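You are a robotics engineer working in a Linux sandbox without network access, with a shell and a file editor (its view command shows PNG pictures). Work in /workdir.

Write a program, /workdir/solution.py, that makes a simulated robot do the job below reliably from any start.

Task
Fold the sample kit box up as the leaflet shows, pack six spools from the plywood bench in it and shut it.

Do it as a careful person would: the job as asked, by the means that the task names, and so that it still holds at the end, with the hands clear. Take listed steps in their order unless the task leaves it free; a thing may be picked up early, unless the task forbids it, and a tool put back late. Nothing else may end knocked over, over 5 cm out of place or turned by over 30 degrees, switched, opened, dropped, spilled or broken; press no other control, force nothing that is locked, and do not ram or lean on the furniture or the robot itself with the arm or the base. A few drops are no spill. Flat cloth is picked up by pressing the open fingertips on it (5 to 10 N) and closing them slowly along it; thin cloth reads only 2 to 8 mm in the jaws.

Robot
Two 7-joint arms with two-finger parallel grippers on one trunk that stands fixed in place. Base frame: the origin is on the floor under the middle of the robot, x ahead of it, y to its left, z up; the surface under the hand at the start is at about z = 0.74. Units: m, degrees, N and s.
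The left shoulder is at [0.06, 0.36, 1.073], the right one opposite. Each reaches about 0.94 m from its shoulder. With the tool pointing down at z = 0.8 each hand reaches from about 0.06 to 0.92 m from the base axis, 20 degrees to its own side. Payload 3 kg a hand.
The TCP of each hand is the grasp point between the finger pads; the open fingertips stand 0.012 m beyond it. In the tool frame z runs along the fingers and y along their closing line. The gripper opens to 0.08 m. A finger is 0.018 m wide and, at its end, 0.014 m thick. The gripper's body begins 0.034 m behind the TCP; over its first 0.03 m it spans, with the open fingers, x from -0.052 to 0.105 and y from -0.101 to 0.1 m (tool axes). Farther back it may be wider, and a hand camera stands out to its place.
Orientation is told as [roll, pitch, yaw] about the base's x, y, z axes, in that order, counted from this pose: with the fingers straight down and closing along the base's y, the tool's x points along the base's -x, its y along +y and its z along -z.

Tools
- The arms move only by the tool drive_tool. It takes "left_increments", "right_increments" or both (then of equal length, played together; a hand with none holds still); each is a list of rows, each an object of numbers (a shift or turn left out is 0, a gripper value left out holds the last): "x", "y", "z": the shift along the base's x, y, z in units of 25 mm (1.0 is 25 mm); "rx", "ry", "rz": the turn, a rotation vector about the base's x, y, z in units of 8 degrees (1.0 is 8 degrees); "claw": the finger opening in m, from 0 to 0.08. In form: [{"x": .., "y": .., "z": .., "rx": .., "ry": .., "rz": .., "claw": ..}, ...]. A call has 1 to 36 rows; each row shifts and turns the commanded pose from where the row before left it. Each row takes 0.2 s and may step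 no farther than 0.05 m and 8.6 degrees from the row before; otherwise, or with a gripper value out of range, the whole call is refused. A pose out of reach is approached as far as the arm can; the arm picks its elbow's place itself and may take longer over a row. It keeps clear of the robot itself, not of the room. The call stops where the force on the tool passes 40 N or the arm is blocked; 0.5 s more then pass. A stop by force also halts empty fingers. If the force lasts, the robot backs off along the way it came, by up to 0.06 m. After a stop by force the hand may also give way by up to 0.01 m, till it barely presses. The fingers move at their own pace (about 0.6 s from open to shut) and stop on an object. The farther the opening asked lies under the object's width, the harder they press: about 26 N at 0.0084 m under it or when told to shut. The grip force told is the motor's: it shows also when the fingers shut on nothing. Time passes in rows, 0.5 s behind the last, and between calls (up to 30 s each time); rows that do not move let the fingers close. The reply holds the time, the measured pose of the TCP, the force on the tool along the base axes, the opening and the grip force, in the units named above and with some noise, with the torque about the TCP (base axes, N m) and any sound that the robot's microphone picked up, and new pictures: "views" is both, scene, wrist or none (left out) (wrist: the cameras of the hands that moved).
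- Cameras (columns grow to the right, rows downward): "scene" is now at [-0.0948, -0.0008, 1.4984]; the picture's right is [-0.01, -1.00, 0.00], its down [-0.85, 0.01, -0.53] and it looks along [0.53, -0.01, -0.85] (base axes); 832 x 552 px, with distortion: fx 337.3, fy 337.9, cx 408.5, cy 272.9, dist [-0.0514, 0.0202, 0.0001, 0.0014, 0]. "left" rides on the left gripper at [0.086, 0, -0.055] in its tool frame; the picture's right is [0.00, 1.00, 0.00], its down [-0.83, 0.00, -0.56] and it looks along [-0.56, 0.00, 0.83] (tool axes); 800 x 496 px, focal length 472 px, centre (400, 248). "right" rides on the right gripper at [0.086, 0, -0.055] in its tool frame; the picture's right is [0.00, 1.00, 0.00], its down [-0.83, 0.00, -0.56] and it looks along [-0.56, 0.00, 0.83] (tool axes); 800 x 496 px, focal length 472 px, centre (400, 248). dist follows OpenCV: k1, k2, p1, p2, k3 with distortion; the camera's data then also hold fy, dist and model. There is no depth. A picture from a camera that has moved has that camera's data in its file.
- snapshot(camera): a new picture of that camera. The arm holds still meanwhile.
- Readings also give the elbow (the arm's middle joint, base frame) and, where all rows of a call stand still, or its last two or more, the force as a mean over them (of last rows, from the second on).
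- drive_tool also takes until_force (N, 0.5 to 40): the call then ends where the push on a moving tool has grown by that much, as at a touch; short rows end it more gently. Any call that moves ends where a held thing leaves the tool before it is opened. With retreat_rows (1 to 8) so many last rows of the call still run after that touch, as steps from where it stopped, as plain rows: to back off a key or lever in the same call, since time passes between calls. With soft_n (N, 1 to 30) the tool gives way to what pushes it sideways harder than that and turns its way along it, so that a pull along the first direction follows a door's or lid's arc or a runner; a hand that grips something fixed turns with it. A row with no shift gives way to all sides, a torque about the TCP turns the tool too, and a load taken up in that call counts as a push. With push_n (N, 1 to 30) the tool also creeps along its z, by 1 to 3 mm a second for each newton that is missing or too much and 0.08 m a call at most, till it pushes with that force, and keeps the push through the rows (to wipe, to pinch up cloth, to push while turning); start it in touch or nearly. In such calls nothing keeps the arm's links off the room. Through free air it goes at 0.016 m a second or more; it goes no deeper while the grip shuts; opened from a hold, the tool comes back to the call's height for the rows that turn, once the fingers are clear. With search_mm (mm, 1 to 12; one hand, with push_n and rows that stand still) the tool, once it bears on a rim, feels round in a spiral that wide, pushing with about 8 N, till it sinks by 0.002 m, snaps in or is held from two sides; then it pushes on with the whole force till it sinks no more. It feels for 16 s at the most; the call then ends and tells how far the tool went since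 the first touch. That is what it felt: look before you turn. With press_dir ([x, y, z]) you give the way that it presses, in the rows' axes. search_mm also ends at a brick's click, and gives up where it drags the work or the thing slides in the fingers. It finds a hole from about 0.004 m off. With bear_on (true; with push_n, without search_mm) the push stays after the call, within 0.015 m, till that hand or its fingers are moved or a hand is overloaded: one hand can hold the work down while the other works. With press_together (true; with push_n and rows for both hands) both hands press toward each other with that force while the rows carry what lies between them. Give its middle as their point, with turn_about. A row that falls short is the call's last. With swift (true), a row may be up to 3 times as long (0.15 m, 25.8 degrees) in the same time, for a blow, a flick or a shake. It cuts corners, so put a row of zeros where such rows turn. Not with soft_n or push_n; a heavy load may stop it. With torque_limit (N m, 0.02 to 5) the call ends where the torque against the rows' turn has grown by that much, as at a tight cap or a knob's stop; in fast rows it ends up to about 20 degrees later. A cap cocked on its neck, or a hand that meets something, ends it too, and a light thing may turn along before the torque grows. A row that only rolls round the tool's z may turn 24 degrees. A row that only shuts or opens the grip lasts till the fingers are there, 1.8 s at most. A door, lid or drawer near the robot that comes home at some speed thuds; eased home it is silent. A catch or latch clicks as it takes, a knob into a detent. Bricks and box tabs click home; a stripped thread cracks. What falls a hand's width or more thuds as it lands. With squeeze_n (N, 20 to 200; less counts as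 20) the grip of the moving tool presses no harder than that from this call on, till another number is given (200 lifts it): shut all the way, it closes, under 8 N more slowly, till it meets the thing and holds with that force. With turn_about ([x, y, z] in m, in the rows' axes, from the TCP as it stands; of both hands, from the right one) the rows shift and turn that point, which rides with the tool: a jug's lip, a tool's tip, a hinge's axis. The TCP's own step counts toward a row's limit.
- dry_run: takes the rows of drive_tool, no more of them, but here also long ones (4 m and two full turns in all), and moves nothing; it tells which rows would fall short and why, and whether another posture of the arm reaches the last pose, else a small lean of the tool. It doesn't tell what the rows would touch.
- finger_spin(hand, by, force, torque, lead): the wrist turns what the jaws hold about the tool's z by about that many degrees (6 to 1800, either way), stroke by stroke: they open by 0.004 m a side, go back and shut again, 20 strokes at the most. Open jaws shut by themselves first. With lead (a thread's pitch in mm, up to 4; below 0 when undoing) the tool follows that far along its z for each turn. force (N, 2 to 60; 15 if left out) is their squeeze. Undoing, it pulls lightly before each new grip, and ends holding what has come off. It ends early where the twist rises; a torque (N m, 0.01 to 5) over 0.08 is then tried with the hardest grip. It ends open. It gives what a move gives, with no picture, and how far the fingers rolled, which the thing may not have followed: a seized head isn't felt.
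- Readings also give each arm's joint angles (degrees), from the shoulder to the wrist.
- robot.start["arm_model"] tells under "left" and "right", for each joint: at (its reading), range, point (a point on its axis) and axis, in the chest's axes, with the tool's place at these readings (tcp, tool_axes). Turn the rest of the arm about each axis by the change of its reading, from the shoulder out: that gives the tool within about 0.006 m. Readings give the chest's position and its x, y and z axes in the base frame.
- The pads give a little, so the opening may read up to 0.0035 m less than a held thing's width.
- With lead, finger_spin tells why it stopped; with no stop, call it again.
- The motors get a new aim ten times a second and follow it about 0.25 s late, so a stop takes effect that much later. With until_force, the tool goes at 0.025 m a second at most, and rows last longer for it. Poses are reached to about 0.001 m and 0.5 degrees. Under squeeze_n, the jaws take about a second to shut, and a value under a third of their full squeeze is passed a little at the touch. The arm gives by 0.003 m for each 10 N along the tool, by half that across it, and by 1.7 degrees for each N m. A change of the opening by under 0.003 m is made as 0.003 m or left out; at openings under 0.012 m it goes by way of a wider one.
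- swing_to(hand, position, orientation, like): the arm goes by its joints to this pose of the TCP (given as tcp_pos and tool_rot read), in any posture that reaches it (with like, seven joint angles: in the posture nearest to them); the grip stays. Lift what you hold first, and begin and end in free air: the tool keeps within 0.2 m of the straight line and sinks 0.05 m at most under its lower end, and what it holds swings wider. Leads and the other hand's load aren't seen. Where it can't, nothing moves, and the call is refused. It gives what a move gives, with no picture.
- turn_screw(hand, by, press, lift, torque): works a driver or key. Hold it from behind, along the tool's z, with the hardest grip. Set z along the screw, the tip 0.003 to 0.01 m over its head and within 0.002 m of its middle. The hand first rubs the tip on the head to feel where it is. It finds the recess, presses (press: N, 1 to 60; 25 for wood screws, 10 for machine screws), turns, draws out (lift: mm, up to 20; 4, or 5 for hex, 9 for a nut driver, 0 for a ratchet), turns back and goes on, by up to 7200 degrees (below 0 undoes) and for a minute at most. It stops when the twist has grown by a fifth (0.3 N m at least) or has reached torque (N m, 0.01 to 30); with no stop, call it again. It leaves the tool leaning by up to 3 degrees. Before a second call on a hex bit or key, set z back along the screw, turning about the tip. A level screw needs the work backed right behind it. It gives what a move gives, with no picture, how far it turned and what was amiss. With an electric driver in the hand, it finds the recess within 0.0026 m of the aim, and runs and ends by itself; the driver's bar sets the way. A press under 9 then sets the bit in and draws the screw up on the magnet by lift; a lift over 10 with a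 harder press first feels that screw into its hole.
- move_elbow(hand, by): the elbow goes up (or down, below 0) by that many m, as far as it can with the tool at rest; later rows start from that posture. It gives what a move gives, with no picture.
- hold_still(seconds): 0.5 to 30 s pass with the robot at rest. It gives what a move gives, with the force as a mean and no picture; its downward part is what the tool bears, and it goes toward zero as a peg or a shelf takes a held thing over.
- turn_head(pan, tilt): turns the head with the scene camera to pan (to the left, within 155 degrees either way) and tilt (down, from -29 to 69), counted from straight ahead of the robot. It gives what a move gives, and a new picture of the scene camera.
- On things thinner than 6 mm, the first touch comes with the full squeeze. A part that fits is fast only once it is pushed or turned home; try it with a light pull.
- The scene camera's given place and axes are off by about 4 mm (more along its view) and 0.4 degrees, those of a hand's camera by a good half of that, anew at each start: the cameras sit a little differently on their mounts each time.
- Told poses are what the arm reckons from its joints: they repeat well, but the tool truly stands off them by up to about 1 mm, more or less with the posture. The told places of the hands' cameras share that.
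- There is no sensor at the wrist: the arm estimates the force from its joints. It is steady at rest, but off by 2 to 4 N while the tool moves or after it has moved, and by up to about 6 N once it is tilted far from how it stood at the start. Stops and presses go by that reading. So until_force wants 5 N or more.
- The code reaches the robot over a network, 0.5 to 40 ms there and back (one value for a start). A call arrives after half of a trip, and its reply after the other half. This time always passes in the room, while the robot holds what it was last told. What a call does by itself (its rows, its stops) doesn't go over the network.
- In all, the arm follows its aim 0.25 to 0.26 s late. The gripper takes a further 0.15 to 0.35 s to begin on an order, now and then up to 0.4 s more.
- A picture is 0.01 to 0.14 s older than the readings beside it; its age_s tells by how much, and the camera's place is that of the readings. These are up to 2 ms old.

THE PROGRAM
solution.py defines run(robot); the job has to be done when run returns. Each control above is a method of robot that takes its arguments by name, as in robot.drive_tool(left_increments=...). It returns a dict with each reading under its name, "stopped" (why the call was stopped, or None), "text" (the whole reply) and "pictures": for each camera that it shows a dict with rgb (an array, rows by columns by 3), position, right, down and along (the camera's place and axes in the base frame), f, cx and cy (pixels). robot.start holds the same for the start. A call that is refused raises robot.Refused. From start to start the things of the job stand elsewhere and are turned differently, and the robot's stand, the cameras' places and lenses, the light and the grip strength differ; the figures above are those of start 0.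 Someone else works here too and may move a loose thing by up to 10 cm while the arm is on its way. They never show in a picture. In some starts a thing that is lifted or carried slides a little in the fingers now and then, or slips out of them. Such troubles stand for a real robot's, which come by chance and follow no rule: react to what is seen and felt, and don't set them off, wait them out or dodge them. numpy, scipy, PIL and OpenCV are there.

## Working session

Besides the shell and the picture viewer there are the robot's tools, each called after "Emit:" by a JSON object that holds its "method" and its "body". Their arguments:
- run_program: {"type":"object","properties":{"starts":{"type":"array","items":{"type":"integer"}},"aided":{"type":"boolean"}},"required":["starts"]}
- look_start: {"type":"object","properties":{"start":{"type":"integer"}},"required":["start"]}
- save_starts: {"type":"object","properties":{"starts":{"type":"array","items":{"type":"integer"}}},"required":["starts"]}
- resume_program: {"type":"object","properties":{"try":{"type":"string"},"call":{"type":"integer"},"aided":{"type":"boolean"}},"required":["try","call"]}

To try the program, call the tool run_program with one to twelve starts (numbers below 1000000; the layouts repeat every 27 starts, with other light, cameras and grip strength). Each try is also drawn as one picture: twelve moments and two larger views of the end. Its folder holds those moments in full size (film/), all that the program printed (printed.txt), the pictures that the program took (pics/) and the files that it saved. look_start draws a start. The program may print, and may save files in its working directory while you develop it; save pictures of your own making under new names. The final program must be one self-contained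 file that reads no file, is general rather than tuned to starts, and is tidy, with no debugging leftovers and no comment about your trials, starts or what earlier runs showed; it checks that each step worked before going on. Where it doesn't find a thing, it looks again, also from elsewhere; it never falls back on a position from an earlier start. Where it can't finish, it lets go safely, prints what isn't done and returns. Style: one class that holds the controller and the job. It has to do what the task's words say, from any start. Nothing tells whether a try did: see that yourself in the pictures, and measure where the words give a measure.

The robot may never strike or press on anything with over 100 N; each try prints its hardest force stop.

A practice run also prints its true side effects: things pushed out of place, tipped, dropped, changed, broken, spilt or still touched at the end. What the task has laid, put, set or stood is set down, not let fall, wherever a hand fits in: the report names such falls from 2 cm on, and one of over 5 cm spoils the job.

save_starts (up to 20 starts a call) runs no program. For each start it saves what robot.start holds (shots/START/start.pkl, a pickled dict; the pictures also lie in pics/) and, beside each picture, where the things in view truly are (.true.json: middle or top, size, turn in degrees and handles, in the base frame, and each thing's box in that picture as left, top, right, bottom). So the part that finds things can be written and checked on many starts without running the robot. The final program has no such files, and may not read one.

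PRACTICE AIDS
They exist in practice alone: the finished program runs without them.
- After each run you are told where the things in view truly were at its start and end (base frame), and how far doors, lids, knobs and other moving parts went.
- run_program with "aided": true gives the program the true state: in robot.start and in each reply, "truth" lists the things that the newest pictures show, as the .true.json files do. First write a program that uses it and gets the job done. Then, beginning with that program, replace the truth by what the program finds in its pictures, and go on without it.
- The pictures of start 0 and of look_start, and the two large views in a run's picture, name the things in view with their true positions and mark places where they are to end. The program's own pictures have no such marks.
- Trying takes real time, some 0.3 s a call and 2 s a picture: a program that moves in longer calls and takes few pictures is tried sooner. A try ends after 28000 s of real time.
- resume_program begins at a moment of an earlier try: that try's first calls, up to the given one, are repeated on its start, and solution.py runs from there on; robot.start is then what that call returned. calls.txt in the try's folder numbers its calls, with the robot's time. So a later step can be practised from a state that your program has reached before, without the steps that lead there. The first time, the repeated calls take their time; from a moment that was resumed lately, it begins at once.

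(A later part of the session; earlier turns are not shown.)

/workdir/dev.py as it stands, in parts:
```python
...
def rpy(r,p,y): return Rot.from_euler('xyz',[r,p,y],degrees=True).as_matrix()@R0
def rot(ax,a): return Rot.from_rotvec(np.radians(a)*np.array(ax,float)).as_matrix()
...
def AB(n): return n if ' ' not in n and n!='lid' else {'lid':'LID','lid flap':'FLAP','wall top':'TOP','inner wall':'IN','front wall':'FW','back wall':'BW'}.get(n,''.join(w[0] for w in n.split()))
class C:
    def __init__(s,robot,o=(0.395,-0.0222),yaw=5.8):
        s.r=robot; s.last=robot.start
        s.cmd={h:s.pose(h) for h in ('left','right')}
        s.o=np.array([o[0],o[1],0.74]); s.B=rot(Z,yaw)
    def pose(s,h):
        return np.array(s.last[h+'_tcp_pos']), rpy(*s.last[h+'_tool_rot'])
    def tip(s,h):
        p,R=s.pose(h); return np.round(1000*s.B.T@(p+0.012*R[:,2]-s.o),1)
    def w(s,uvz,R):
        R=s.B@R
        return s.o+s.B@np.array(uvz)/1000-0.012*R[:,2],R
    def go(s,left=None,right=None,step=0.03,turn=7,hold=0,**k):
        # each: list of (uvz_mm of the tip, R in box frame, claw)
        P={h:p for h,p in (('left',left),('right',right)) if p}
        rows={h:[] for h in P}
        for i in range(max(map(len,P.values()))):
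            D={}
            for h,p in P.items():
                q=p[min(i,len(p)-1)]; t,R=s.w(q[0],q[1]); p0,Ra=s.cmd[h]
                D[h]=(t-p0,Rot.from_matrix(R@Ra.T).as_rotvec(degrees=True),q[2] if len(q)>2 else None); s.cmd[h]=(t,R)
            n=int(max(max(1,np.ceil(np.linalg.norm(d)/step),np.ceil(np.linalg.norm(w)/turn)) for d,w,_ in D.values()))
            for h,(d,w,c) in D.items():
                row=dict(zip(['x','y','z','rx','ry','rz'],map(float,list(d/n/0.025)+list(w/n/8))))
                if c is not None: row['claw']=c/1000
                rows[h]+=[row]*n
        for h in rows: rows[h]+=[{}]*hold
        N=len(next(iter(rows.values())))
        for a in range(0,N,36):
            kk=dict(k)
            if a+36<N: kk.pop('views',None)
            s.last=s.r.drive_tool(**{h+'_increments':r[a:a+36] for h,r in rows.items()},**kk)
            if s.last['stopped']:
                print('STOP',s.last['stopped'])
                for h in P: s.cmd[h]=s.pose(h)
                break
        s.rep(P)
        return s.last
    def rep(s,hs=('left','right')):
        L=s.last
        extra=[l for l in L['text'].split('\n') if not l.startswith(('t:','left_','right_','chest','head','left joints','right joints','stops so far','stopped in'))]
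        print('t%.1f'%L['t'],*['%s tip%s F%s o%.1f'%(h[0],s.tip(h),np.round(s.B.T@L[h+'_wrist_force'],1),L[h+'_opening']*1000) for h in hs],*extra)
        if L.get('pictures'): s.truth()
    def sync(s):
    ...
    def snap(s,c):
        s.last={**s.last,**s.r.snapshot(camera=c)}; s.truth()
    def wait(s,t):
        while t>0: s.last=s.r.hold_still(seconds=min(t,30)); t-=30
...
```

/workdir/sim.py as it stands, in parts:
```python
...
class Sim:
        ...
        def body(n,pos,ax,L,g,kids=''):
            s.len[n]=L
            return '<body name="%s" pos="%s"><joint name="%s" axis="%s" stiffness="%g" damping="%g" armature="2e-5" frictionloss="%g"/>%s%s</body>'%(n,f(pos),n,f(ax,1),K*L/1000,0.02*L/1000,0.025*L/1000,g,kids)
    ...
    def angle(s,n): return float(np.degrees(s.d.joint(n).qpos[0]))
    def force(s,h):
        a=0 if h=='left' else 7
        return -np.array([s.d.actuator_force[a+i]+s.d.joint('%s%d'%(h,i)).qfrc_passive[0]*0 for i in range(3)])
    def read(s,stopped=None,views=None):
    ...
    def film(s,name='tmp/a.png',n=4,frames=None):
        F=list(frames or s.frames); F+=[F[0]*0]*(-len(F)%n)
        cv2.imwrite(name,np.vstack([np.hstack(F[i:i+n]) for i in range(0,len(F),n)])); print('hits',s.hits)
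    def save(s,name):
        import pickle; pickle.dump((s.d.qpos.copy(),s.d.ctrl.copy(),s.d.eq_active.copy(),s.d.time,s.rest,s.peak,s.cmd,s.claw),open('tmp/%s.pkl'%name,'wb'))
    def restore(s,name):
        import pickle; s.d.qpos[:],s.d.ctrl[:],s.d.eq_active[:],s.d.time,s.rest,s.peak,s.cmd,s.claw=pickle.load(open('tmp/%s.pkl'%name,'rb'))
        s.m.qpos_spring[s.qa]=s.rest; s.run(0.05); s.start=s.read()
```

```bash
cd /workdir
python - <<'EOF'
import re
s=open('dev.py').read()
s=s.replace("""            if s.last['stopped']:
                print('STOP',s.last['stopped'])
                for h in P: s.cmd[h]=s.pose(h)
                break
        s.rep(P)
""","""            if s.last['stopped'] or 'out of reach' in s.last['text']:
                print('STOP',s.last['stopped'])
                for h in s.cmd: s.cmd[h]=s.pose(h)
                if not may_stop: s.rep(); s.snap('scene'); raise Abort
                break
        s.rep(P)
""").replace("hold=0,**k)","hold=0,may_stop=False,**k)").replace("class C:","class Abort(Exception): pass\nclass C:")
s=s.replace("""    def w(s,uvz,R):""","""    def force(s,h): return s.B.T@np.array(s.last[h+'_wrist_force'])
    def ang(s,n):
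        for x in s.last.get('truth') or []:
            if 'now' in x and AB(x['name'][15:])==n: return x['now']
    def w(s,uvz,R):""")
s=s.replace("t,R=s.w(q[0],q[1]); p0,Ra=s.cmd[h]","t,R=s.w(q[0],q[1]); p0,Ra=s.cmd[h]; st=min(st,q[3]/1000) if len(q)>3 else st").replace("            D={}\n","            D={}; st=step\n").replace("np.linalg.norm(d)/step","np.linalg.norm(d)/st-1e-6")
open('dev.py','w').write(s)
EOF
cat > steps.py <<'EOF'
def hand(yaw,lean=0,axis=X): return rot(axis,lean)@rpy(0,0,yaw)
OTHER={'left':'right','right':'left'}; SG={'left':1,'right':-1}
def sd(a): return np.sin(np.radians(a))
def cd(a): return np.cos(np.radians(a))
def at(off,p,R):
    "tip centre such that the tool-frame offset (mm from the tip centre) lies at p"
    return np.array(p,float)-R@np.array(off,float)
def corner(R,d,gap=0):
    "offset of the square finger edge that faces direction d"
    return (0,np.sign(R[:,1]@d)*(14+gap/2),0)
def mv(c,h,path,**k): return c.go(**{h:path},**k)
def thin(h,lean=10): return hand(-90*SG[h],-SG[h]*lean)
def press(h,u,v,depth=9):
    R=thin(h,12)
    return [((u,v,65),R,50),((u,v,9),R,50,20),((u,v,3),R,50,1.5),((u,v,4-depth),R,50,2)]
def rise(c,h,z=70):
    R=c.B.T@c.cmd[h][1]; t=c.tip(h)
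    return [((t[0],t[1],t[2]+2),R),((t[0],t[1],z),R)]
def edge(c,h,p,d,R,also={}):
    "p: point of the card's edge, d: inward direction. Leaves the finger bearing on it; returns the edge found and the table's height"
    p=np.array([p[0],p[1],0.]); q=p+d*18
    c.go(**{h:[(q+Z*65,R,0),(q+Z*8,R,0,20),(q+Z*3,R,0,1.3),(q+Z*0.5,R,0,2)]},**also)
    z0=c.tip(h)[2]-2.7; o=p-d*18
    mv(c,h,[(q+Z*(z0+6),R,0),(o+Z*(z0+6),R,0),(o+Z*(z0+2),R,0,2),(o+Z*(z0+0.7),R,0,0.7)])
    F0=c.force(h)@d; s=-13; z=z0+0.7; z+=np.clip(z0+0.7-c.tip(h)[2],-0.5,0.5)
    for i in range(6):
        mv(c,h,[(p+d*s+Z*z,R,0,2)])
        F=F0-c.force(h)@d
        if F>6: break
        s+=min((8.5-F)/3.3,2)
    else: raise Abort
    return p+d*(s+14-F/3.3),z-0.7
def side(c,h,u0=0):
    g=SG[h]; o=OTHER[h]; R=hand(0)
    e,z0=edge(c,h,(u0,g*137.4),-g*Y,R,{o:press(o,0,-g*45)}); e=abs(e[1]); print('edge',e,z0)
    def P(a,r,Rr,off=1.35,dz=0): return (at(corner(Rr,-g*Y),(u0,g*(e-43.4+r*cd(a)+off*sd(a)),z0+1.35+r*sd(a)-off*cd(a)+dz),Rr),Rr,0)
    mv(c,h,[P(a,40.9,R,0.65) for a in range(3,37,3)],step=0.004,views='wrist')
    if c.ang(h[0]+'s')<25: raise Abort
    mv(c,h,[P(24,45,R),P(12,46,R),P(3,46,R)],step=0.01)
    path=[P(a,42.4,R,dz=-np.interp(a,(12,50,80),(7,5,9))) for a in range(12,81,6)]
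    for a in (90,100,110,120,128,133):
        path.append(P(a,32,hand(0,-g*np.interp(a,(80,120),(0,18)))))
    mv(c,h,path,step=0.007,views='wrist'); c.wait(7)
    mv(c,h,[path[-3],path[-5],((u0,g*135,40),R,0),((u0,g*150,75),R,0)],step=0.02)
def ear(c,h,d,end=150):
    g=SG[h]; R=thin(h); r=34
    def P(a,z=20): return ((d*(68.3+r*cd(a)),g*(94-r*sd(a)),z),R,0)
    mv(c,h,[P(-50,60),P(-50)]+[P(a)+(9,) for a in np.linspace(-50,end,15)[1:]],views='wrist'); c.wait(3)
    mv(c,h,[P(a) for a in (125,95,65,40)]+[P(40,60)],views='wrist')
def front(c,h):
    g=SG[h]; o=OTHER[h]; R=hand(-90*g); v=g*50
    e,z0=edge(c,h,(-163,v),X,R); e=e[0]; print('edge',e,z0)
    def Q(u,z,gap=0): return (at(corner(R,X,gap),(u,v,z+z0),R),R,gap)
    def chain(a,b,r,off=0):
        p=np.array([e+91.7,1.35])
        for L,t in ((43.2,a),(6.5,a+b),(r,a+2*b)): p=p+L*np.array([-cd(t),sd(t)])
        return p+off*np.array([-sd(t),-cd(t)])
    mv(c,h,[Q(*chain(a,a*0.2,39.5,0.65)) for a in np.arange(2,23,2)],step=0.005,views='both')
    if c.ang('FW')<10: raise Abort
    mv(c,h,[Q(*chain(a,a*0.2,46,1.2)) for a in (14,8,2)],step=0.02,views='both')
    mv(c,h,[Q(*(chain(a,min(a*0.3,16),40,1.35)-[0,np.interp(a,(8,40,60),(8,6,9))])) for a in range(8,61,4)],step=0.008,views='both')
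    p=chain(66,16,30,1.35)
    mv(c,h,[Q(*p,gap) for gap in range(8,81,8)])
    mv(c,h,[Q(*chain(a,b,r,1.35),80) for a,b,r in ((75,17,30),(85,18,30),(90,20,30),(90,25,30),(90,30,30),(90,35,30),(90,40,30),(90,44,30))],step=0.005,views='both')
    mv(c,h,[Q(*chain(90,b,r,1.35),gap) for b,r,gap in ((44,32,72),(45,34,64),(46,36,56),(47,38,48),(48,38,40))],step=0.005,views='both')
    def S(b,r,back):
        p=chain(90,b,r,1.35); gap=p[0]-(e+91.7-1.35-back)
        return (np.array([p[0]-gap/2,v,p[1]+z0]),R,max(gap,0))
    mv(c,h,[S(50,24,10),S(55,25,8),S(60,26,4),S(65,27,1)],step=0.004,views='wrist')
    mv(c,h,[S(b,28,0) for b in range(68,91,3)],step=0.004,views='wrist')
    p=S(90,28,0)[0]
    mv(c,h,[(p,R,0)],hold=5,views='wrist'); c.wait(2)
    mv(c,h,[(p,R,30)],hold=4); mv(c,h,[(p+[0,0,60],R,30)],views='wrist')
def walls(c,snap):
    side(c,'left')
    c.go(left=[((0,150,75),thin('left'),50)],right=rise(c,'right')); c.go(right=[((0,-160,75),hand(0),0)]); snap()
    side(c,'right'); c.go(right=[((0,-150,75),thin('right'),0)]); snap()
    ear(c,'right',1); ear(c,'right',-1)
    c.go(left=rise(c,'left')+[((60,140,70),thin('left'),0)]); snap(); c.go(right=press('right',0,-50))
    ear(c,'left',1); ear(c,'left',-1); snap()
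EOF
cat > t1.py <<'EOF'
from sim import *
exec(open('dev.py').read()); exec(open('steps.py').read())
s=Sim(); c=C(s); s.view=(0,15); s.zoom=1200; s.at=(0,0,60)
try:
    c.go(left=[((0,200,150),hand(0),0)],right=[((0,-200,150),thin('right'),50)])
    walls(c,c.sync); s.save('ears'); s.film('tmp/b.png'); s.frames=[]; s.view=(-90,5); s.zoom=1500; s.at=(-60,0,60); s.hide=True
    front(c,'left'); s.save('front')
finally: s.film()
EOF
time python t1.py
```

```text
t3.4 l tip[ -0. 200. 150.] F[-0. -0. -0.] o0.0 r tip[   0. -200.  150.] F[0. 0. 0.] o50.0 
t7.5 l tip[  0.  119.4   2.6] F[0. 0. 6.] o-0.0 r tip[  0.  -45.    3.7] F[ 0.   0.1 24.5] o50.0 
t9.4 l tip[ -0.  155.4   0.6] F[-0.  0. -0.] o0.0 
t10.5 l tip[ -0.  151.3   0.6] F[-0.   4.5  0.1] o-0.3 
t11.2 l tip[ -0.  151.    0.6] F[-0.   8.9  0.1] o-0.5 
edge 137.87883220530844 -0.1000000000000002
t14.1 l tip[  0.  143.3  25.7] F[0.  6.7 2.6] o-0.4 
    BOX [0.3951, -0.0224, 0.7413] -84.2 t0.0, ls=35.3
t15.4 l tip[ -0.  154.5   2.3] F[-0.  0. -0.] o0.0 
t19.7 l tip[-0.  87.5 24.2] F[-0.2  2.7  8.1] o0.0 
    BOX [0.395, -0.0223, 0.7413] -84.18 t0.0, ls=128.0
t28.9 l tip[  0. 150.  75.] F[0. 0. 0.] o0.0 
t32.6 l tip[ -0. 150.  75.] F[-0. -0.  0.] o50.0 r tip[ -0.  -45.1  70. ] F[-0.  0.  0.] o50.0 
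t35.7 r tip[   0. -160.   75.] F[ 0. -0.  0.] o0.0 
t39.4 l tip[ 0.  45.   3.7] F[ 0.  -0.1 24.4] o50.0 r tip[   0.  -119.4    2.6] F[ 0.  -0.1  6. ] o0.0 
t41.3 r tip[  -0.  -155.4    0.6] F[-0. -0. -0.] o0.0 
t42.4 r tip[  -0.  -151.1    0.6] F[-0.  -3.7  0.1] o-0.2 
t43.1 r tip[  -0.  -150.7    0.7] F[-0.  -8.8  0.2] o-0.6 
edge 137.60882732888135 -0.1000000000000002
t46.0 r tip[   0.  -143.    25.7] F[ 0.1 -6.6  2.5] o-0.4 
    BOX [0.3949, -0.0216, 0.7413] -84.18 t0.0, ls=75.5, rs=35.2
t47.3 r tip[  -0.  -154.2    2.3] F[-0. -0. -0.] o0.0 
t51.6 r tip[ -0.1 -87.2  24.2] F[-0.3 -2.7  8.1] o0.0 
    BOX [0.3949, -0.0218, 0.7412] -84.2 t0.0, ls=75.6, rs=128.0
t60.8 r tip[   0. -150.   75.] F[ 0. -0.  0.] o0.0 
t63.9 r tip[   0. -150.   75.] F[ 0. -0. -0.] o0.0 
t68.4 r tip[ 39.4 -76.8  20.4] F[2.7 1.1 1.2] o-0.2 
    BOX [0.3842, -0.0168, 0.7413] -89.47 t0.0, ls=75.8, rbe=156.0, rs=69.2
t73.4 r tip[ 94.3 -72.1  60. ] F[0. 0. 0.] o0.0 
    BOX [0.3847, -0.0169, 0.7413] -89.62 t0.0, ls=75.7, rbe=85.2, rs=73.9
t78.5 r tip[-52.3 -78.9  20.4] F[-65.9  -9.2   1.2] o-2.5 
    BOX [0.4284, -0.0022, 0.7413] -88.06 t0.0, BW=3.2, FLAP=-92.9, LID=10.8, ls=79.6, rbe=85.2, rfe=74.0, rs=92.5
t83.5 r tip[-94.3 -72.1  60. ] F[-0.  0.  0.] o0.0 
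    BOX [0.3979, 0.004, 0.7413] -89.25 t0.0, BW=2.8, FLAP=-24.0, LID=1.4, ls=86.7, rbe=85.3, rfe=41.1, rs=75.8
t85.6 l tip[ 60. 140.  70.] F[ 0.1  0.1 -0. ] o0.0 
t89.1 r tip[  0.1 -49.5   3.7] F[ 0.2  3.2 24.5] o50.0 
t93.2 l tip[39.4 76.8 20.5] F[ 2.6 -1.2  1.5] o-0.2 
    BOX [0.3841, -0.0104, 0.7413] -82.96 t0.0, LID=4.1, lbe=155.1, ls=68.8, rbe=75.1, rfe=40.9, rs=81.7
t98.2 l tip[94.3 72.1 60. ] F[ 0. -0.  0.] o0.0 
    BOX [0.3842, -0.0104, 0.7413] -82.94 t0.0, LID=4.1, lbe=84.5, ls=74.1, rbe=73.4, rfe=40.8, rs=82.2
t103.3 l tip[-38.9  77.1  20. ] F[-0.2  0.4  0.1] o-0.0 
    BOX [0.4054, -0.0346, 0.7413] -87.67 t0.0, LID=4.3, lbe=84.9, ls=79.2, rbe=86.0, rfe=40.7, rs=84.5
t108.3 l tip[-94.3  72.1  60. ] F[-0. -0.  0.] o0.0 
    BOX [0.402, -0.037, 0.7413] -83.79 t0.0, LID=4.2, lbe=84.9, ls=75.7, rbe=86.0, rfe=40.7, rs=89.8
hits {('left_cam', 'ls'): 76.7, ('FLAP', 'leaflet'): 76.8, ('rbe', 'right_body'): 87.3, ('right_cam', 'rs'): 101.7}
t111.2 l tip[-145.    50.     2.6] F[0.1 0.1 5.8] o0.0 
t113.1 l tip[-181.    50.     0.6] F[-0.  0. -0.] o0.0 
t114.2 l tip[-176.    50.     0.6] F[ 0.  0. -0.] o0.0 
t114.9 l tip[-174.9   50.     0.7] F[-4.4  0.2  0.2] o-0.3 
t115.6 l tip[-174.4   50.1    0.7] F[-8.1  0.6  0.3] o-0.5 
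edge -161.21603686098894 -0.1000000000000002
t118.3 l tip[-163.7   50.    40. ] F[ 0. -0.  0.] o0.0 
    BOX [0.4034, -0.036, 0.7413] -83.91 t0.0, IN=0.9, LID=4.3, TOP=1.5, lbe=85.0, ls=75.6, rbe=86.2, rfe=40.6, rs=89.6
hits {('left_cam', 'ls'): 76.7, ('FLAP', 'leaflet'): 76.8, ('rbe', 'right_body'): 87.3, ('right_cam', 'rs'): 101.7}Traceback (most recent call last):
  File "/workdir/t1.py", line 7, in <module>
    front(c,'left'); s.save('front')
    ~~~~~^^^^^^^^^^
  File "<string>", line 59, in front
Abort

real	0m25.606s
user	0m25.311s
sys	0m0.249s
```

```bash
cd /workdir && cat > t2.py <<'EOF'
from sim import *
exec(open('dev.py').read()); exec(open('steps.py').read())
s=Sim(); c=C(s); s.view=(0,15); s.zoom=1200; s.at=(0,0,60)
c.rep=lambda *a:None
c.go(left=[((0,200,150),hand(0),0)],right=[((0,-200,150),thin('right'),50)])
side(c,'left')
c.go(left=[((0,150,75),thin('left'),50)],right=rise(c,'right')); c.go(right=[((0,-160,75),hand(0),0)])
side(c,'right'); c.go(right=[((0,-150,75),thin('right'),0)]); s.save('sides')
s.frames=[]; s.every=2; s.view=(170,50); s.zoom=2200; s.at=(50,-70,20); s.hide=True
tick=s.tick
def t2():
    tick()
    if round(s.d.time*100)%20==0: print('%.1f'%s.d.time,s.force('right').round(1),s.force('left').round(1),round(s.angle('rs')),round(s.angle('rbe')),s.d.body('box').xpos.round(4))
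s.tick=t2
ear(c,'right',1)
s.film(frames=s.frames[:12])
EOF
python t2.py | head -30
```

```text
edge 137.87883220530844 -0.1000000000000002
edge 137.50967254197045 -0.1000000000000002
64.0 [-12.   -5.4   1.7] [-0.1  0.1 24.4] 76 0 [ 0.3949 -0.0221  0.7413]
64.2 [-7.8 -3.6  1.3] [-0.1  0.1 24.4] 76 0 [ 0.3949 -0.0221  0.7413]
64.4 [-8.6 -3.8  1.3] [-0.1  0.1 24.4] 76 0 [ 0.3949 -0.0221  0.7413]
64.6 [-8.4 -3.8  1.3] [-0.1  0.1 24.4] 76 0 [ 0.3949 -0.0221  0.7413]
64.8 [3.5 1.6 9. ] [-0.1  0.1 24.4] 76 0 [ 0.3949 -0.0221  0.7413]
65.0 [-0.6 -0.3  7. ] [-0.1  0.1 24.4] 76 0 [ 0.3949 -0.0221  0.7413]
65.2 [-2.7 -3.7 -2.3] [-0.1  0.1 24.4] 76 0 [ 0.3949 -0.0221  0.7413]
65.4 [-0.9 -3.   0.2] [-0.1  0.1 24.4] 76 0 [ 0.3949 -0.0221  0.7413]
65.6 [-1.  -4.7  0.3] [-0.1  0.1 24.4] 83 7 [ 0.3949 -0.0221  0.7413]
65.8 [-0.  -5.2  0.1] [-0.   0.1 24.4] 88 23 [ 0.3949 -0.0221  0.7413]
66.0 [ 1.6 -4.4 -0.1] [-0.1  0.2 24.4] 90 40 [ 0.3949 -0.022   0.7413]
66.2 [ 3.3 -4.7 -0.2] [-0.1  0.2 24.4] 93 55 [ 0.3949 -0.022   0.7413]
66.4 [ 14.4 -18.8  -0.2] [-4.   6.6 24.5] 94 61 [ 0.3943 -0.0209  0.7413]
66.6 [ 19.1 -20.6   2.3] [-7.8 11.  24.3] 93 72 [ 0.3933 -0.0198  0.7413]
66.8 [ 24.4 -17.2   5.1] [-12.   12.7  24.6] 93 83 [ 0.392  -0.0193  0.7413]
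67.0 [ 26.8 -13.7   8.9] [-16.4  12.7  24.3] 93 87 [ 0.3885 -0.0174  0.7413]
67.2 [26.2 -6.8 12.5] [-17.6   9.3  23.9] 93 92 [ 0.3852 -0.0166  0.7412]
67.4 [20.4  1.5 14.3] [-17.1   7.1  24.3] 93 112 [ 0.3837 -0.0168  0.7412]
67.6 [11.9  4.7 11.8] [-15.7   6.3  24.3] 95 149 [ 0.384  -0.0169  0.7412]
67.8 [4.  3.4 3.7] [-14.    5.5  24.4] 73 149 [ 0.3843 -0.0171  0.7413]
68.0 [2.4 0.1 1.1] [-12.8   4.9  24.4] 70 157 [ 0.3845 -0.0172  0.7413]
68.2 [3.  1.6 1.2] [-11.7   4.4  24.4] 69 156 [ 0.3845 -0.0171  0.7413]
68.4 [2.7 1.3 1.2] [-10.7   3.9  24.4] 69 156 [ 0.3845 -0.0171  0.7413]
68.6 [2.6 1.4 1.2] [-9.7  3.5 24.4] 69 156 [ 0.3845 -0.0171  0.7413]
68.8 [2.5 1.4 1.2] [-8.9  3.1 24.4] 69 156 [ 0.3845 -0.017   0.7413]
69.0 [2.4 1.4 1.2] [-8.1  2.8 24.4] 69 156 [ 0.3845 -0.017   0.7413]
69.2 [2.3 1.4 1.2] [-7.4  2.5 24.4] 69 156 [ 0.3845 -0.017   0.7413]
69.4 [2.2 1.4 1.2] [-6.8  2.2 24.4] 69 156 [ 0.3845 -0.017   0.7413]
```

```bash
cd /workdir
python - <<'EOF'
s=open('steps.py').read()
a=s.index('def ear('); b=s.index('def front(')
s=s[:a]+'''def ear(c,h,d,end=152):
    g=SG[h]; r=40 if d>0 else 45; z=26
    def P(a,claw,dv=0,dz=0):
        return (np.array([d*(68.3+r*cd(a)),g*(94+dv-r*sd(a)),z+dz]),hand(-g*(a if d>0 else 180-a)),claw)
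    mv(c,h,[P(0,30,6,40),P(0,30,6),P(0,14,4),P(0,0,2),P(0,0,1),P(0,0,0)],turn=8.5)
    mv(c,h,[P(a,0) for a in np.linspace(0,end,19)[1:]],turn=8.5,views='wrist'); c.wait(4)
    mv(c,h,[P(a,0) for a in np.linspace(end,100,8)[1:]]+[P(100,16)]*3+[P(100,16,0,40)],turn=8.5,views='wrist')
'''+s[b:]
a=s.index('def walls(')
s=s[:a]+'''def walls(c,snap):
    side(c,'left')
    c.go(left=[((0,150,75),thin('left'),50)],right=rise(c,'right')); c.go(right=[((0,-160,75),hand(0),0)]); snap()
    side(c,'right'); c.go(left=rise(c,'left')); snap(); c.go(left=press('left',170,80,7))
    ear(c,'right',1); ear(c,'right',-1)
    c.go(left=rise(c,'left')+[((120,160,70),thin('left'),30),((100,160,70),hand(0),30)],right=[((0,-90,70),thin('right'),50)]); snap(); c.go(right=press('right',170,-80,7))
    ear(c,'left',1); ear(c,'left',-1); c.go(right=rise(c,'right')); snap()
'''
s=s.replace("e,z0=edge(c,h,(-163,v),X,R);","e,z0=edge(c,h,(-163,v),X,R,{o:press(o,0,-g*50)});")
open('steps.py','w').write(s)
EOF
time python t1.py | cut -c1-190 | tail -48
```

```text
    BOX [0.3945, -0.0218, 0.7414] -84.3 t0.1, ls=75.8, rbe=149.6, rs=88.4
t79.6 r tip[ 61.4 -54.6  66. ] F[-0.  0.  0.] o16.0 
    BOX [0.3948, -0.022, 0.7415] -84.2 t0.1, ls=75.6, rbe=83.5, rs=74.0
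t83.3 r tip[-113.2  -94.    26.1] F[ 0.4 -0.2  0.3] o2.3 
t87.4 r tip[-28.8 -73.   26.2] F[-1.2 -0.6  0.5] o2.3 
    BOX [0.3951, -0.022, 0.7415] -84.17 t0.1, ls=75.6, rbe=83.5, rfe=151.8, rs=89.8
t94.6 r tip[-60.5 -49.7  66. ] F[0. 0. 0.] o16.0 
    BOX [0.3949, -0.0219, 0.7415] -84.2 t0.1, ls=75.6, rbe=83.5, rfe=84.5, rs=74.0
t99.7 l tip[100. 160.  70.] F[-0. -0. -0.] o30.0 r tip[ -0. -90.  70.] F[0. 0. 0.] o50.0 
t103.4 r tip[170.  -80.    3.7] F[-0.   0.  18.8] o50.0 
t105.7 l tip[108.3  94.1  26.1] F[0.1 0.3 0.2] o2.3 
t109.8 l tip[34.3 75.2 26.6] F[ 6.9 -0.3  1.6] o2.8 
    BOX [0.3946, -0.0221, 0.7415] -84.11 t0.1, BW=-0.5, lbe=149.5, ls=88.2, rbe=83.5, rfe=84.4, rs=74.1
t117.0 l tip[61.4 54.6 66. ] F[-0. -0.  0.] o16.0 
    BOX [0.3948, -0.022, 0.7415] -84.21 t0.1, lbe=83.3, ls=74.1, rbe=83.5, rfe=84.4, rs=74.2
t120.7 l tip[-113.3   94.    26.2] F[ 0.  -0.1  0.6] o2.3 
t124.8 l tip[-28.8  72.9  26.2] F[-1.1  0.3  0.7] o2.3 
    BOX [0.395, -0.0219, 0.7414] -84.22 t0.1, lbe=83.3, lfe=151.8, ls=89.9, rbe=83.5, rfe=84.5, rlw=0.5, rs=74.1
t132.0 l tip[-60.5  49.7  66. ] F[ 0. -0.  0.] o16.0 
    BOX [0.3949, -0.022, 0.7415] -84.2 t0.1, lbe=83.2, lfe=84.6, ls=74.0, rbe=83.5, rfe=84.5, rs=74.1
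t133.3 r tip[170. -80.  70.] F[0. 0. 0.] o50.0 
hits {}
t137.4 l tip[-144.9   49.6    2.8] F[-0.2 -2.4  6.4] o-0.0 r tip[ -0.1 -49.2   3.7] F[-0.3  4.9 24.4] o50.0 
t139.3 l tip[-181.    50.     0.8] F[-0.  0. -0.] o0.0 
t140.4 l tip[-176.5   50.     0.9] F[-2.3  0.   0.2] o-0.2 
t141.1 l tip[-175.5   50.3    0.9] F[-6.9  1.3  0.3] o-0.5 
edge -162.2070594519431 0.0999999999999992
t143.8 l tip[-165.7   49.7   40.5] F[-5.4 -1.3  0.9] o-0.4 
    BOX [0.3959, -0.0232, 0.7413] -84.28 t0.0, FW=18.6, IN=7.2, TOP=8.1, lbe=83.4, lfe=84.2, ls=75.3, rbe=84.4, rfe=81.7, rs=83.4
t144.9 l tip[-180.2   50.     4.3] F[-0.  0. -0.] o0.0 
    BOX [0.3956, -0.0232, 0.7413] -84.17 t0.0, FW=5.2, IN=1.9, TOP=2.2, lbe=83.4, lfe=84.3, ls=75.3, rbe=84.5, rfe=81.6, rs=83.5
t150.0 l tip[-111.1   50.9   75.2] F[-17.2   4.5  -2.8] o-1.0 
    BOX [0.399, -0.0228, 0.7413] -85.08 t0.1, FW=50.9, IN=26.6, TOP=12.5, lbe=83.4, lfe=84.3, ls=75.3, rbe=83.2, rfe=84.3, rs=84.5
t152.5 l tip[-145.9   50.4   78.2] F[-28.6   2.    2.6] o75.2 
t156.4 l tip[-106.2   48.6   67. ] F[-80.   -7.1  42.6] o-1.3 
    BOX [0.4037, -0.0245, 0.7411] -84.53 t0.1, BW=3.1, FLAP=-12.3, FW=37.3, IN=23.0, LID=-1.5, TOP=40.3, lbe=83.6, lfe=84.5, ls=74.9, rbe=80.3, rfe=85.7, rs=85.7
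t158.7 l tip[-91.6  48.1  72.4] F[-146.8   -9.2   72.8] o-4.8 
    BOX [0.4078, -0.0247, 0.7411] -84.27 t0.1, BW=5.2, FLAP=-31.7, FW=51.4, IN=-13.8, TOP=59.2, lbe=83.7, lfe=84.3, ls=74.6, rbe=64.8, rfe=87.8, rs=91.0
t160.6 l tip[-91.7  48.5  63.2] F[-166.7   -7.4   89.8] o-5.9 
    BOX [0.4116, -0.0245, 0.741] -84.34 t0.1, BW=19.3, FLAP=-35.9, FW=39.3, IN=-24.0, LID=-17.3, TOP=83.5, lbe=83.8, lfe=84.2, ls=74.9, rbe=70.5, rfe=86.0, rs=86.7
t162.7 l tip[-67.7  49.7  20.5] F[-4.7 -1.6 10.2] o10.5 
    BOX [0.4032, -0.026, 0.7412] -84.21 t0.0, BW=2.1, FLAP=-1.1, FW=16.6, IN=69.8, LID=-2.2, TOP=94.3, lbe=83.7, lfe=117.3, ls=78.7, rbe=83.1, rfe=96.9, rs=85.2
t164.4 l tip[-68.4  49.7  20. ] F[-5.3 -1.7  9.4] o0.9 
    BOX [0.4038, -0.026, 0.7412] -84.2 t0.0, BW=4.0, FLAP=-3.9, FW=17.0, IN=69.0, LID=-4.0, TOP=96.4, lbe=83.5, lfe=110.8, llw=0.5, ls=77.0, rbe=83.4, rfe=96.6, rs=85.0
t168.2 l tip[-67.1  50.1  19.3] F[0.8 0.6 7.4] o29.7 
t169.1 l tip[-67.3  50.   76.6] F[ 0. -0.  0.] o30.0 
    BOX [0.4035, -0.0259, 0.7413] -84.17 t0.0, BW=2.0, FLAP=-0.7, FW=17.8, IN=58.2, LID=-1.9, TOP=70.5, lbe=83.5, lfe=85.1, ls=74.3, rbe=83.5, rfe=89.9, rlw=0.6, rs=84.7
hits {('rfe', 'right_body'): 135.3, ('rbe', 'right_body'): 135.6, ('left_body', 'lfe'): 135.9, ('IN', 'right_body'): 149.1, ('FLAP', 'leaflet'): 150.2}
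real	0m44.905s
user	0m44.937s
sys	0m0.119s
```

```bash
cd /workdir && python - <<'EOF'
s=open('steps.py').read()
s=s.replace('''def press(h,u,v,depth=9):
    R=thin(h,12)
    return [((u,v,65),R,50),((u,v,9),R,50,20),((u,v,3),R,50,1.5),((u,v,4-depth),R,50,2)]''','''def press(h,u,v,depth=9,R=None,claw=50):
    if R is None: R=thin(h,12)
    return [((u,v,65),R,claw),((u,v,9),R,claw,20),((u,v,3),R,claw,1.5),((u,v,4-depth),R,claw,2)]''')
a=s.index('def front('); b=s.index('def walls(')
s=s[:a]+'''def front(c,h):
    g=SG[h]; o=OTHER[h]; R=hand(-90*g); v=g*40; H=hand(180*g)
    c.go(**{h:[((-145,g*90,75),R,0)],o:[((100,-g*80,75),hand(g*135),80),((40,-g*20,75),H,80)]},turn=8.5)
    e,z0=edge(c,h,(-163,v),X,R,{o:press(o,40,-g*20,11,H,80)}); e=e[0]; print('edge',e,z0)
    def Q(p,gap=0,lean=0):
        Rr=hand(-90*g,-lean,Y); return (at(corner(Rr,X,gap),(p[0],v,p[1]+z0),Rr),Rr,gap)
    def chain(a,b,r,off=0):
        p=np.array([e+91.7,1.35])
        for L,t in ((43.2,a),(6.5,a+b),(r,a+2*b)): p=p+L*np.array([-cd(t),sd(t)])
        return p+off*np.array([-sd(t),-cd(t)])
    mv(c,h,[Q(chain(a,a*0.1,39,0.65)) for a in np.arange(2,25,2)],step=0.005,views='both')
    if c.ang('FW')<10: raise Abort
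    mv(c,h,[Q(chain(a,a*0.1,46,1.2)) for a in (16,9,3)],step=0.02,views='both')
    mv(c,h,[Q(chain(a,a*0.15,40,1.35)-[0,np.interp(a,(10,40,60),(8,6,9))]) for a in range(10,63,4)],step=0.008,views='both')
    p=chain(68,10,30,1.35)
    mv(c,h,[Q(p,gap,gap*15/80) for gap in range(8,81,8)],views='both')
    mv(c,h,[Q(chain(a,b,r,1.35),80,15) for a,b,r in ((75,10,30),(85,10,30),(90,12,30),(90,20,30))],step=0.005,views='both')
    mv(c,h,[Q(chain(90,b,30,1.35),80,15) for b in (25,30,35,40,44)],step=0.005,views='both')
    mv(c,o,rise(c,o)+[((80,-g*150,100),H,50)])
    mv(c,h,[Q(chain(90,b,r,1.35),gap,lean) for b,r,gap,lean in ((44,32,72,12),(45,34,64,9),(46,36,56,6),(47,38,48,3),(48,38,40,0))],step=0.005,views='both')
    def S(b,r,back):
        p=chain(90,b,r,1.35); gap=p[0]-(e+91.7-1.35-back)
        return (np.array([p[0]-gap/2,v,p[1]+z0]),R,max(gap,0))
    mv(c,h,[S(50,24,10),S(55,25,8),S(60,26,4),S(65,27,1)],step=0.004,views='wrist')
    mv(c,h,[S(b,28,0) for b in range(68,91,3)],step=0.004,views='wrist')
    p=S(90,28,0)[0]
    mv(c,h,[(p,R,0)],hold=5,views='wrist'); c.wait(2)
    mv(c,h,[(p,R,30)],hold=4); mv(c,h,[(p+[0,0,60],R,30)],views='wrist')
'''+s[b:]
open('steps.py','w').write(s)
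EOF
cat > t2.py <<'EOF'
from sim import *
exec(open('dev.py').read()); exec(open('steps.py').read())
s=Sim(); s.restore('ears'); c=C(s); c.sync(); s.view=(-90,5); s.zoom=1500; s.at=(-60,0,60); s.hide=True
try: front(c,'left'); s.save('front')
finally: s.film()
EOF
time python t2.py | cut -c1-190 | tail -48
```

```text
t136.3 l tip[-145.   90.   75.] F[-0.  0. -0.] o0.0 r tip[ 40. -20.  75.] F[-0.1  0.1  0. ] o80.0 
t139.8 l tip[-145.    40.     2.6] F[-0.3  0.   5.9] o0.0 r tip[ 40.  -20.    2.5] F[ 0.  -0.  26.7] o80.0 
t141.7 l tip[-181.    40.     0.6] F[-0.  0. -0.] o0.0 
t142.8 l tip[-176.5   40.     0.6] F[-2.7  0.1 -0. ] o-0.2 
t143.5 l tip[-176.    40.1    0.6] F[-8.7  0.6  0.1] o-0.6 
edge -162.88004816667785 -0.1000000000000002
t146.4 l tip[-166.2   40.3   40.3] F[-5.9  1.5  1.2] o-0.4 
    BOX [0.3955, -0.0218, 0.7413] -84.29 t0.0, FW=18.7, IN=7.1, TOP=8.0, lbe=83.6, lfe=84.8, ls=75.4, rbe=83.8, rfe=84.7, rlw=0.5, rs=75.0
t147.5 l tip[-180.8   40.     5.6] F[-0.  0. -0.] o0.0 
    BOX [0.3953, -0.0218, 0.7413] -84.27 t0.0, FW=5.6, IN=2.1, TOP=2.4, lbe=83.6, lfe=84.8, ls=75.4, rbe=83.8, rfe=84.8, rlw=0.5, rs=74.9
t151.0 l tip[-116.    40.    76.8] F[-2.9 -0.2  2.9] o-0.2 
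    BOX [0.3955, -0.0222, 0.7412] -84.18 t0.0, FW=58.2, IN=11.0, TOP=13.6, lbe=83.6, lfe=84.8, ls=75.4, rbe=83.8, rfe=84.8, rlw=0.5, rs=74.9
t153.5 l tip[-143.7   39.9   64.2] F[-2.3 -0.5  1.4] o79.7 
    BOX [0.3953, -0.0223, 0.7412] -84.12 t0.0, FW=66.1, IN=9.7, TOP=12.9, lbe=83.6, lfe=84.9, ls=75.4, rbe=83.8, rfe=84.8, rlw=0.5, rs=74.9
t155.8 l tip[-103.4   40.    60.6] F[-2.8 -0.2  0.4] o79.6 
    BOX [0.3952, -0.0223, 0.7413] -84.12 t0.0, FW=86.3, IN=11.3, TOP=33.1, lbe=83.6, lfe=90.6, ls=75.5, rbe=83.8, rfe=90.7, rlw=0.5, rs=75.3
t158.1 l tip[-89.1  40.   40.6] F[-1.4 -0.1  8.5] o80.1 
    BOX [0.3952, -0.0223, 0.7412] -84.1 t0.0, FW=88.9, IN=41.2, TOP=45.7, lbe=83.6, lfe=98.6, ls=79.4, rbe=83.8, rfe=99.0, rs=79.4
t160.4 r tip[  80. -150.  100.] F[ 0.  -0.1 -0. ] o50.0 
t162.7 l tip[-63.   40.   48.5] F[-2.9 -0.1  6.7] o39.5 
    BOX [0.3992, -0.0218, 0.7413] -84.09 t0.0, FW=92.3, IN=42.5, TOP=48.9, lbe=83.6, lfe=102.8, ls=81.8, rbe=83.8, rfe=102.6, rs=81.8
t164.6 l tip[-58.8  40.   35. ] F[-1.1 -0.2 11.5] o29.6 
    BOX [0.3995, -0.0218, 0.7413] -84.1 t0.0, FW=91.0, IN=64.0, TOP=64.6, lbe=83.6, lfe=94.8, ls=85.5, rbe=83.8, rfe=94.7, rs=85.6
t166.7 l tip[-66.4  40.1  20.3] F[ 4.9  0.4 10.2] o11.7 
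    BOX [0.3965, -0.0219, 0.7413] -84.05 t0.1, FW=88.5, IN=83.6, TOP=90.5, lbe=83.6, lfe=89.7, ls=88.9, rbe=83.7, rfe=89.7, rs=88.8
   click
t168.4 l tip[-67.8  40.2  19.9] F[0.5 1.1 9.7] o8.1 
    BOX [0.3962, -0.0219, 0.7413] -84.15 t0.1, FW=88.8, IN=90.3, TOP=90.9, lbe=83.5, lfe=89.7, ls=89.0, rbe=83.7, rfe=89.4, rs=89.2
t172.2 l tip[-67.9  40.   16.5] F[-0.  0.  0.] o30.0 
t173.1 l tip[-67.9  40.   76.4] F[-0. -0.  0.] o30.0 
    BOX [0.3943, -0.0219, 0.7414] -84.03 t0.0, FW=88.1, IN=82.5, TOP=82.8, lbe=83.5, lfe=89.3, ls=88.6, rbe=83.7, rfe=89.3, rs=88.7
hits {}
real	0m12.688s
user	0m12.606s
sys	0m0.140s
```

```bash
cd /workdir && cat > e.py <<'EOF'
def run(robot):
    c=C(robot)
    def snap(): c.snap('scene'); c.sync()
    try:
        c.go(left=[((0,160,120),hand(0),0)],right=[((0,-120,120),thin('right'),50)],turn=8.5)
        walls(c,snap); front(c,'left'); c.go(left=[((-40,150,150),hand(-90),0)],views='both')
    except Abort: print('abort')
EOF
cat dev.py steps.py e.py > solution.py
```

```text
(no output)
```

Emit:
{"method": "run_program", "body": {"starts": [0], "aided": true}}

```text
start 0: the program ran to its end; ended at 121 s after 43 calls; force stops 0; side effects: kit box lid is still touched; picture: runs/012_start0/film.png
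truly, at the start (base frame, m): sample kit box middle [0.395, -0.022, 0.741], turned -84.0 degrees; spool middle [0.489, 0.175, 0.752], turned -54.0 degrees; sample kit box inside top [0.397, -0.022, 0.743], turned -84.0 degrees; spool middle [0.514, -0.206, 0.752], turned 40.0 degrees; spool middle [0.347, -0.218, 0.752], turned -11.0 degrees; spool middle [0.319, 0.225, 0.752], turned -96.0 degrees; spool middle [0.241, 0.185, 0.752], turned -72.0 degrees; spool middle [0.353, -0.297, 0.752], turned 38.0 degrees; sample kit box left lid wing middle [0.568, 0.102, 0.741], turned to 0.0 degrees (shut 90.0, open 0.0); sample kit box left back ear middle [0.476, 0.102, 0.741], turned to 0.0 degrees (shut 90.0, open 0.0); sample kit box right lid wing middle [0.589, -0.109, 0.741], turned to 0.0 degrees (shut 90.0, open 0.0); sample kit box right back ear middle [0.499, -0.128, 0.741], turned to 0.0 degrees (shut 90.0, open 0.0); sample kit box left side middle [0.383, 0.093, 0.741], turned to 0.0 degrees (shut 90.0, open 0.0); sample kit box lid middle [0.576, -0.004, 0.741], turned to 0.0 degrees (shut 90.0, open 0.0); sample kit box back wall middle [0.488, -0.013, 0.741], turned to -0.0 degrees (shut 90.0, open 0.0); sample kit box right side middle [0.407, -0.137, 0.741], turned to 0.0 degrees (shut 90.0, open 0.0)
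truly, at the end (base frame, m): sample kit box middle [0.398, -0.021, 0.742], turned -85.0 degrees; spool middle [0.489, 0.175, 0.752], turned -54.0 degrees; sample kit box inside top [0.4, -0.021, 0.743], turned -85.0 degrees; spool middle [0.514, -0.206, 0.752], turned 40.0 degrees; spool middle [0.347, -0.218, 0.752], turned -11.0 degrees; spool middle [0.319, 0.225, 0.752], turned -96.0 degrees; spool middle [0.241, 0.185, 0.752], turned -72.0 degrees; spool middle [0.353, -0.297, 0.752], turned 38.0 degrees; sample kit box right lid wing middle [0.591, -0.109, 0.742], turned to 0.3 degrees (shut 90.0, open 0.0); sample kit box left back ear middle [0.46, 0.06, 0.768], turned to 87.2 degrees (shut 90.0, open 0.0); sample kit box left side middle [0.389, 0.077, 0.763], turned to 77.3 degrees (shut 90.0, open 0.0); sample kit box lid middle [0.579, -0.004, 0.741], turned to 0.1 degrees (shut 90.0, open 0.0); sample kit box right back ear middle [0.474, -0.089, 0.768], turned to 87.2 degrees (shut 90.0, open 0.0); sample kit box back wall middle [0.491, -0.012, 0.741], turned to -0.1 degrees (shut 90.0, open 0.0); sample kit box lid flap middle [0.662, 0.004, 0.742], turned to 0.1 degrees (shut 90.0, open 0.0); sample kit box left front ear middle [0.294, 0.069, 0.763], turned to 0.1 degrees (shut 90.0, open 0.0)
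truly, parts that move: sample kit box left lid wing turns from 90 (shut) to 0 (open) degrees: 0 at the start, 0 to 0.4 on the way, 0.4 at the end; sample kit box left back ear turns from 90 (shut) to 0 (open) degrees: 0 at the start, -0.3 to 151 on the way, 87.2 at the end; sample kit box right lid wing turns from 90 (shut) to 0 (open) degrees: 0 at the start, 0 to 0.3 on the way, 0.3 at the end; sample kit box right back ear turns from 90 (shut) to 0 (open) degrees: 0 at the start, 0 to 151.2 on the way, 87.2 at the end; sample kit box left side turns from 90 (shut) to 0 (open) degrees: 0 at the start, 0 to 133 on the way, 77.3 at the end; sample kit box lid turns from 90 (shut) to 0 (open) degrees: 0 at the start, 0 to 0.3 on the way, 0.1 at the end; sample kit box back wall turns from 90 (shut) to 0 (open) degrees: -0 at the start, -0.4 to 0.1 on the way, -0.1 at the end; sample kit box right side turns from 90 (shut) to 0 (open) degrees: 0 at the start, 0 to 131.6 on the way, 77.1 at the end
.0
t33.0 l tip[  0.6 150.5  75. ] F[1.6 0.4 0.3] o49.9 r tip[  1.3 -44.8  70.7] F[-1.2 -0.7 -0.5] o49.9
t36.1 r tip[   0.4 -159.6   75.6] F[ 0.5  0.8 -1. ] o0.0
    BOX [0.396, -0.022, 0.741] -84.0 t0, ls=78.0
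t39.8 l tip[ 0.5 44.9  4.6] F[-3.   4.2 28.4] o49.9 r tip[   0.3 -118.7    3.1] F[-2.1  0.   5. ] o0.0
t41.7 r tip[   0.1 -154.5    2. ] F[-0.5  0.4 -0.2] o0.0
t42.8 r tip[   0.1 -150.5    1.4] F[-0.3 -3.2 -0.8] o0.0
t43.5 r tip[   0.2 -150.3    1.4] F[ 0.  -6.5 -1. ] o0.0
edge 136.98199143686318 -0.10000000000000009
t46.5 r tip[   0.  -142.9   24.8] F[-1.3 -8.3 -1.2] o0.0
    BOX [0.396, -0.022, 0.741] -84.0 t0, ls=78.0, rs=33.2
t47.8 r tip[  -0.3 -152.4    2.6] F[-0.4  0.8  1.4] o0.0
t52.1 r tip[  1.  -86.3  24. ] F[ 0.3 -2.1  2.4] o0.0
    BOX [0.396, -0.022, 0.741] -84.0 t0, ls=78.0, rs=130.1
t61.6 r tip[  -0.5 -149.6   75.5] F[-1.1  0.  -0.4] o0.0
t63.0 l tip[ 1.3 45.6 69.3] F[2.8 0.6 0.4] o49.9
    BOX [0.396, -0.022, 0.742] -84.0 t0, ls=78.0, rs=77.1
t66.7 l tip[170.8  80.3   4.6] F[-3.9  3.8 18.8] o49.6
t69.2 r tip[108.9 -94.5  26.7] F[ 0.8 -2.6 -0.1] o2.6
t73.3 r tip[ 32.9 -74.4  26.6] F[-3.3 -1.6  0.6] o2.6
    BOX [0.397, -0.023, 0.742] -84.0 t0, ls=78.0, rbe=151.2, rs=91.1
t81.2 r tip[ 61.6 -53.7  66.3] F[-1.2  0.  -0.8] o16.3
    BOX [0.397, -0.023, 0.742] -84.0 t0, ls=77.9, rbe=87.3, rs=76.6
t84.9 r tip[-112.7  -94.3   26.8] F[-1.2 -1.  -0.6] o2.6
t89.0 r tip[-28.1 -72.   26.6] F[ 1.5 -0.9 -1.4] o2.6
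    BOX [0.397, -0.022, 0.742] -85.0 t0, ls=77.9, rbe=87.2, rfe=151.1, rs=89.6
t96.8 r tip[-60.4 -49.7  66.7] F[-0.5  0.7 -1.3] o16.3
    BOX [0.397, -0.023, 0.742] -84.0 t0, rbe=87.2, rfe=87.2, rs=77.1
t102.0 l tip[101.3 160.9  70.1] F[1.5 2.9 1.7] o30.1 r tip[  0.2 -89.5  70.8] F[-1.   0.4 -0.7] o50.6
    BOX [0.397, -0.023, 0.742] -84.0 t0, ls=77.9, rbe=87.2, rfe=87.1, rs=77.1
t105.7 r tip[171.1 -79.    4.6] F[-4.8 -1.1 14.2] o50.2
t108.0 l tip[109.8  94.9  26.4] F[2.5 2.5 1.4] o2.6
t112.1 l tip[33.6 75.7 26.6] F[ 0.9 -1.8 -0.2] o2.6
    BOX [0.398, -0.021, 0.742] -85.0 t0, lbe=151.0, ls=89.5, rbe=87.2
t119.8 l tip[61.9 54.8 66.2] F[0.3 1.9 0.3] o16.3
    BOX [0.398, -0.021, 0.742] -85.0 t0, lbe=87.2, ls=77.3, rbe=87.2
STOP None
t121.2 l tip[36.1 62.  66.3] F[1.9 1.  0.4] o30.4 r tip[171.9 -78.6   4.6] F[-3.2  1.3 13.7] o50.2 left hand out of reach, approached as far as the arm can: row 2 (row 2: the arm would meet the other arm; short by 0.009 m and 4.0 degrees)
    BOX [0.398, -0.021, 0.742] -85.0 t0, lbe=87.2, ls=77.3, rbe=87.2
abort
```

```bash
cd /workdir; cut -c1-200 runs/012_start0/printed.txt | tail -n +1 | head -0
```

```text
(no output)
```

```bash
cd /workdir && ls runs/012_start0 runs/012_start0/film runs/012_start0/pics | tr '\n' ' '; cat runs/012_start0/calls.txt | tail -12; head -24 runs/012_start0/printed.txt | cut -c1-170
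```

```text
runs/012_start0: calls.txt film film.png pics printed.txt solution.py  runs/012_start0/film: 00_0s.png 01_14s.png 02_27s.png 03_33s.png 04_42s.png 05_60s.png 06_69s.png 07_85s.png 08_102s.png 09_102s.png 10_117s.png 11_121s.png  runs/012_start0/pics: 000_left.json 000_left.png 000_right.json 000_right.png 000_scene.json 000_scene.png 008_left.json 008_left.png 011_left.json 011_left.png 019_scene.json 019_scene.png 025_right.json 025_right.png 028_right.json 028_right.png 033_scene.json 033_scene.png 037_right.json 037_right.png 040_right.json 040_right.png 043_right.json 043_right.png 046_right.json 046_right.png 049_scene.json 049_scene.png 053_left.json 053_left.png 056_left.json 056_left.png 058_scene.json 058_scene.png 32 89.0 s drive_tool
33 93.5 s hold_still
34 96.8 s drive_tool
35 102.0 s drive_tool
36 102.0 s snapshot
37 105.7 s drive_tool
38 108.0 s drive_tool
39 112.1 s drive_tool
40 116.6 s hold_still
41 119.8 s drive_tool
42 121.2 s drive_tool
43 121.2 s snapshot
t3.1 l tip[  0.3 159.9 120.1] F[1.1 2.4 1.2] o0.0 r tip[   0.3 -120.1  120.7] F[-1.2 -0.1 -0.1] o49.9
t6.8 l tip[  0.5 119.9   3.1] F[-0.6  1.2 10.8] o0.0 r tip[  0.5 -44.8   4.4] F[-6.6 -1.2 23. ] o49.9
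t8.7 l tip[  0.2 155.7   2. ] F[1.1 0.7 0.6] o0.0
t9.8 l tip[  0.5 150.6   1. ] F[ 1.9  2.  -0.4] o0.0
t10.5 l tip[  0.4 150.2   1.1] F[4.  6.1 0. ] o0.0
t11.2 l tip[  0.5 149.8   1.1] F[4.3 7.4 0.2] o0.0
edge 135.50297246846338 -0.10000000000000009
t14.2 l tip[  0.4 142.4  24.5] F[ 1.7  9.5 -0.5] o0.0
    BOX [0.395, -0.022, 0.741] -84.0 t0, ls=33.0
t15.5 l tip[  0.2 151.9   2.8] F[ 0.5 -0.2  1.4] o0.0
t19.8 l tip[ 0.6 85.1 22.5] F[3.9 3.8 4.7] o0.0
    BOX [0.396, -0.022, 0.741] -84.0 t0, ls=132.8
t29.2 l tip[ -0.4 150.3  75.1] F[ 1.2 -0.8  0.7] o0.0
t33.0 l tip[  0.6 150.5  75. ] F[1.6 0.4 0.3] o49.9 r tip[  1.3 -44.8  70.7] F[-1.2 -0.7 -0.5] o49.9
t36.1 r tip[   0.4 -159.6   75.6] F[ 0.5  0.8 -1. ] o0.0
    BOX [0.396, -0.022, 0.741] -84.0 t0, ls=78.0
t39.8 l tip[ 0.5 44.9  4.6] F[-3.   4.2 28.4] o49.9 r tip[   0.3 -118.7    3.1] F[-2.1  0.   5. ] o0.0
t41.7 r tip[   0.1 -154.5    2. ] F[-0.5  0.4 -0.2] o0.0
t42.8 r tip[   0.1 -150.5    1.4] F[-0.3 -3.2 -0.8] o0.0
t43.5 r tip[   0.2 -150.3    1.4] F[ 0.  -6.5 -1. ] o0.0
edge 136.98199143686318 -0.10000000000000009
t46.5 r tip[   0.  -142.9   24.8] F[-1.3 -8.3 -1.2] o0.0
    BOX [0.396, -0.022, 0.741] -84.0 t0, ls=78.0, rs=33.2
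t47.8 r tip[  -0.3 -152.4    2.6] F[-0.4  0.8  1.4] o0.0
```

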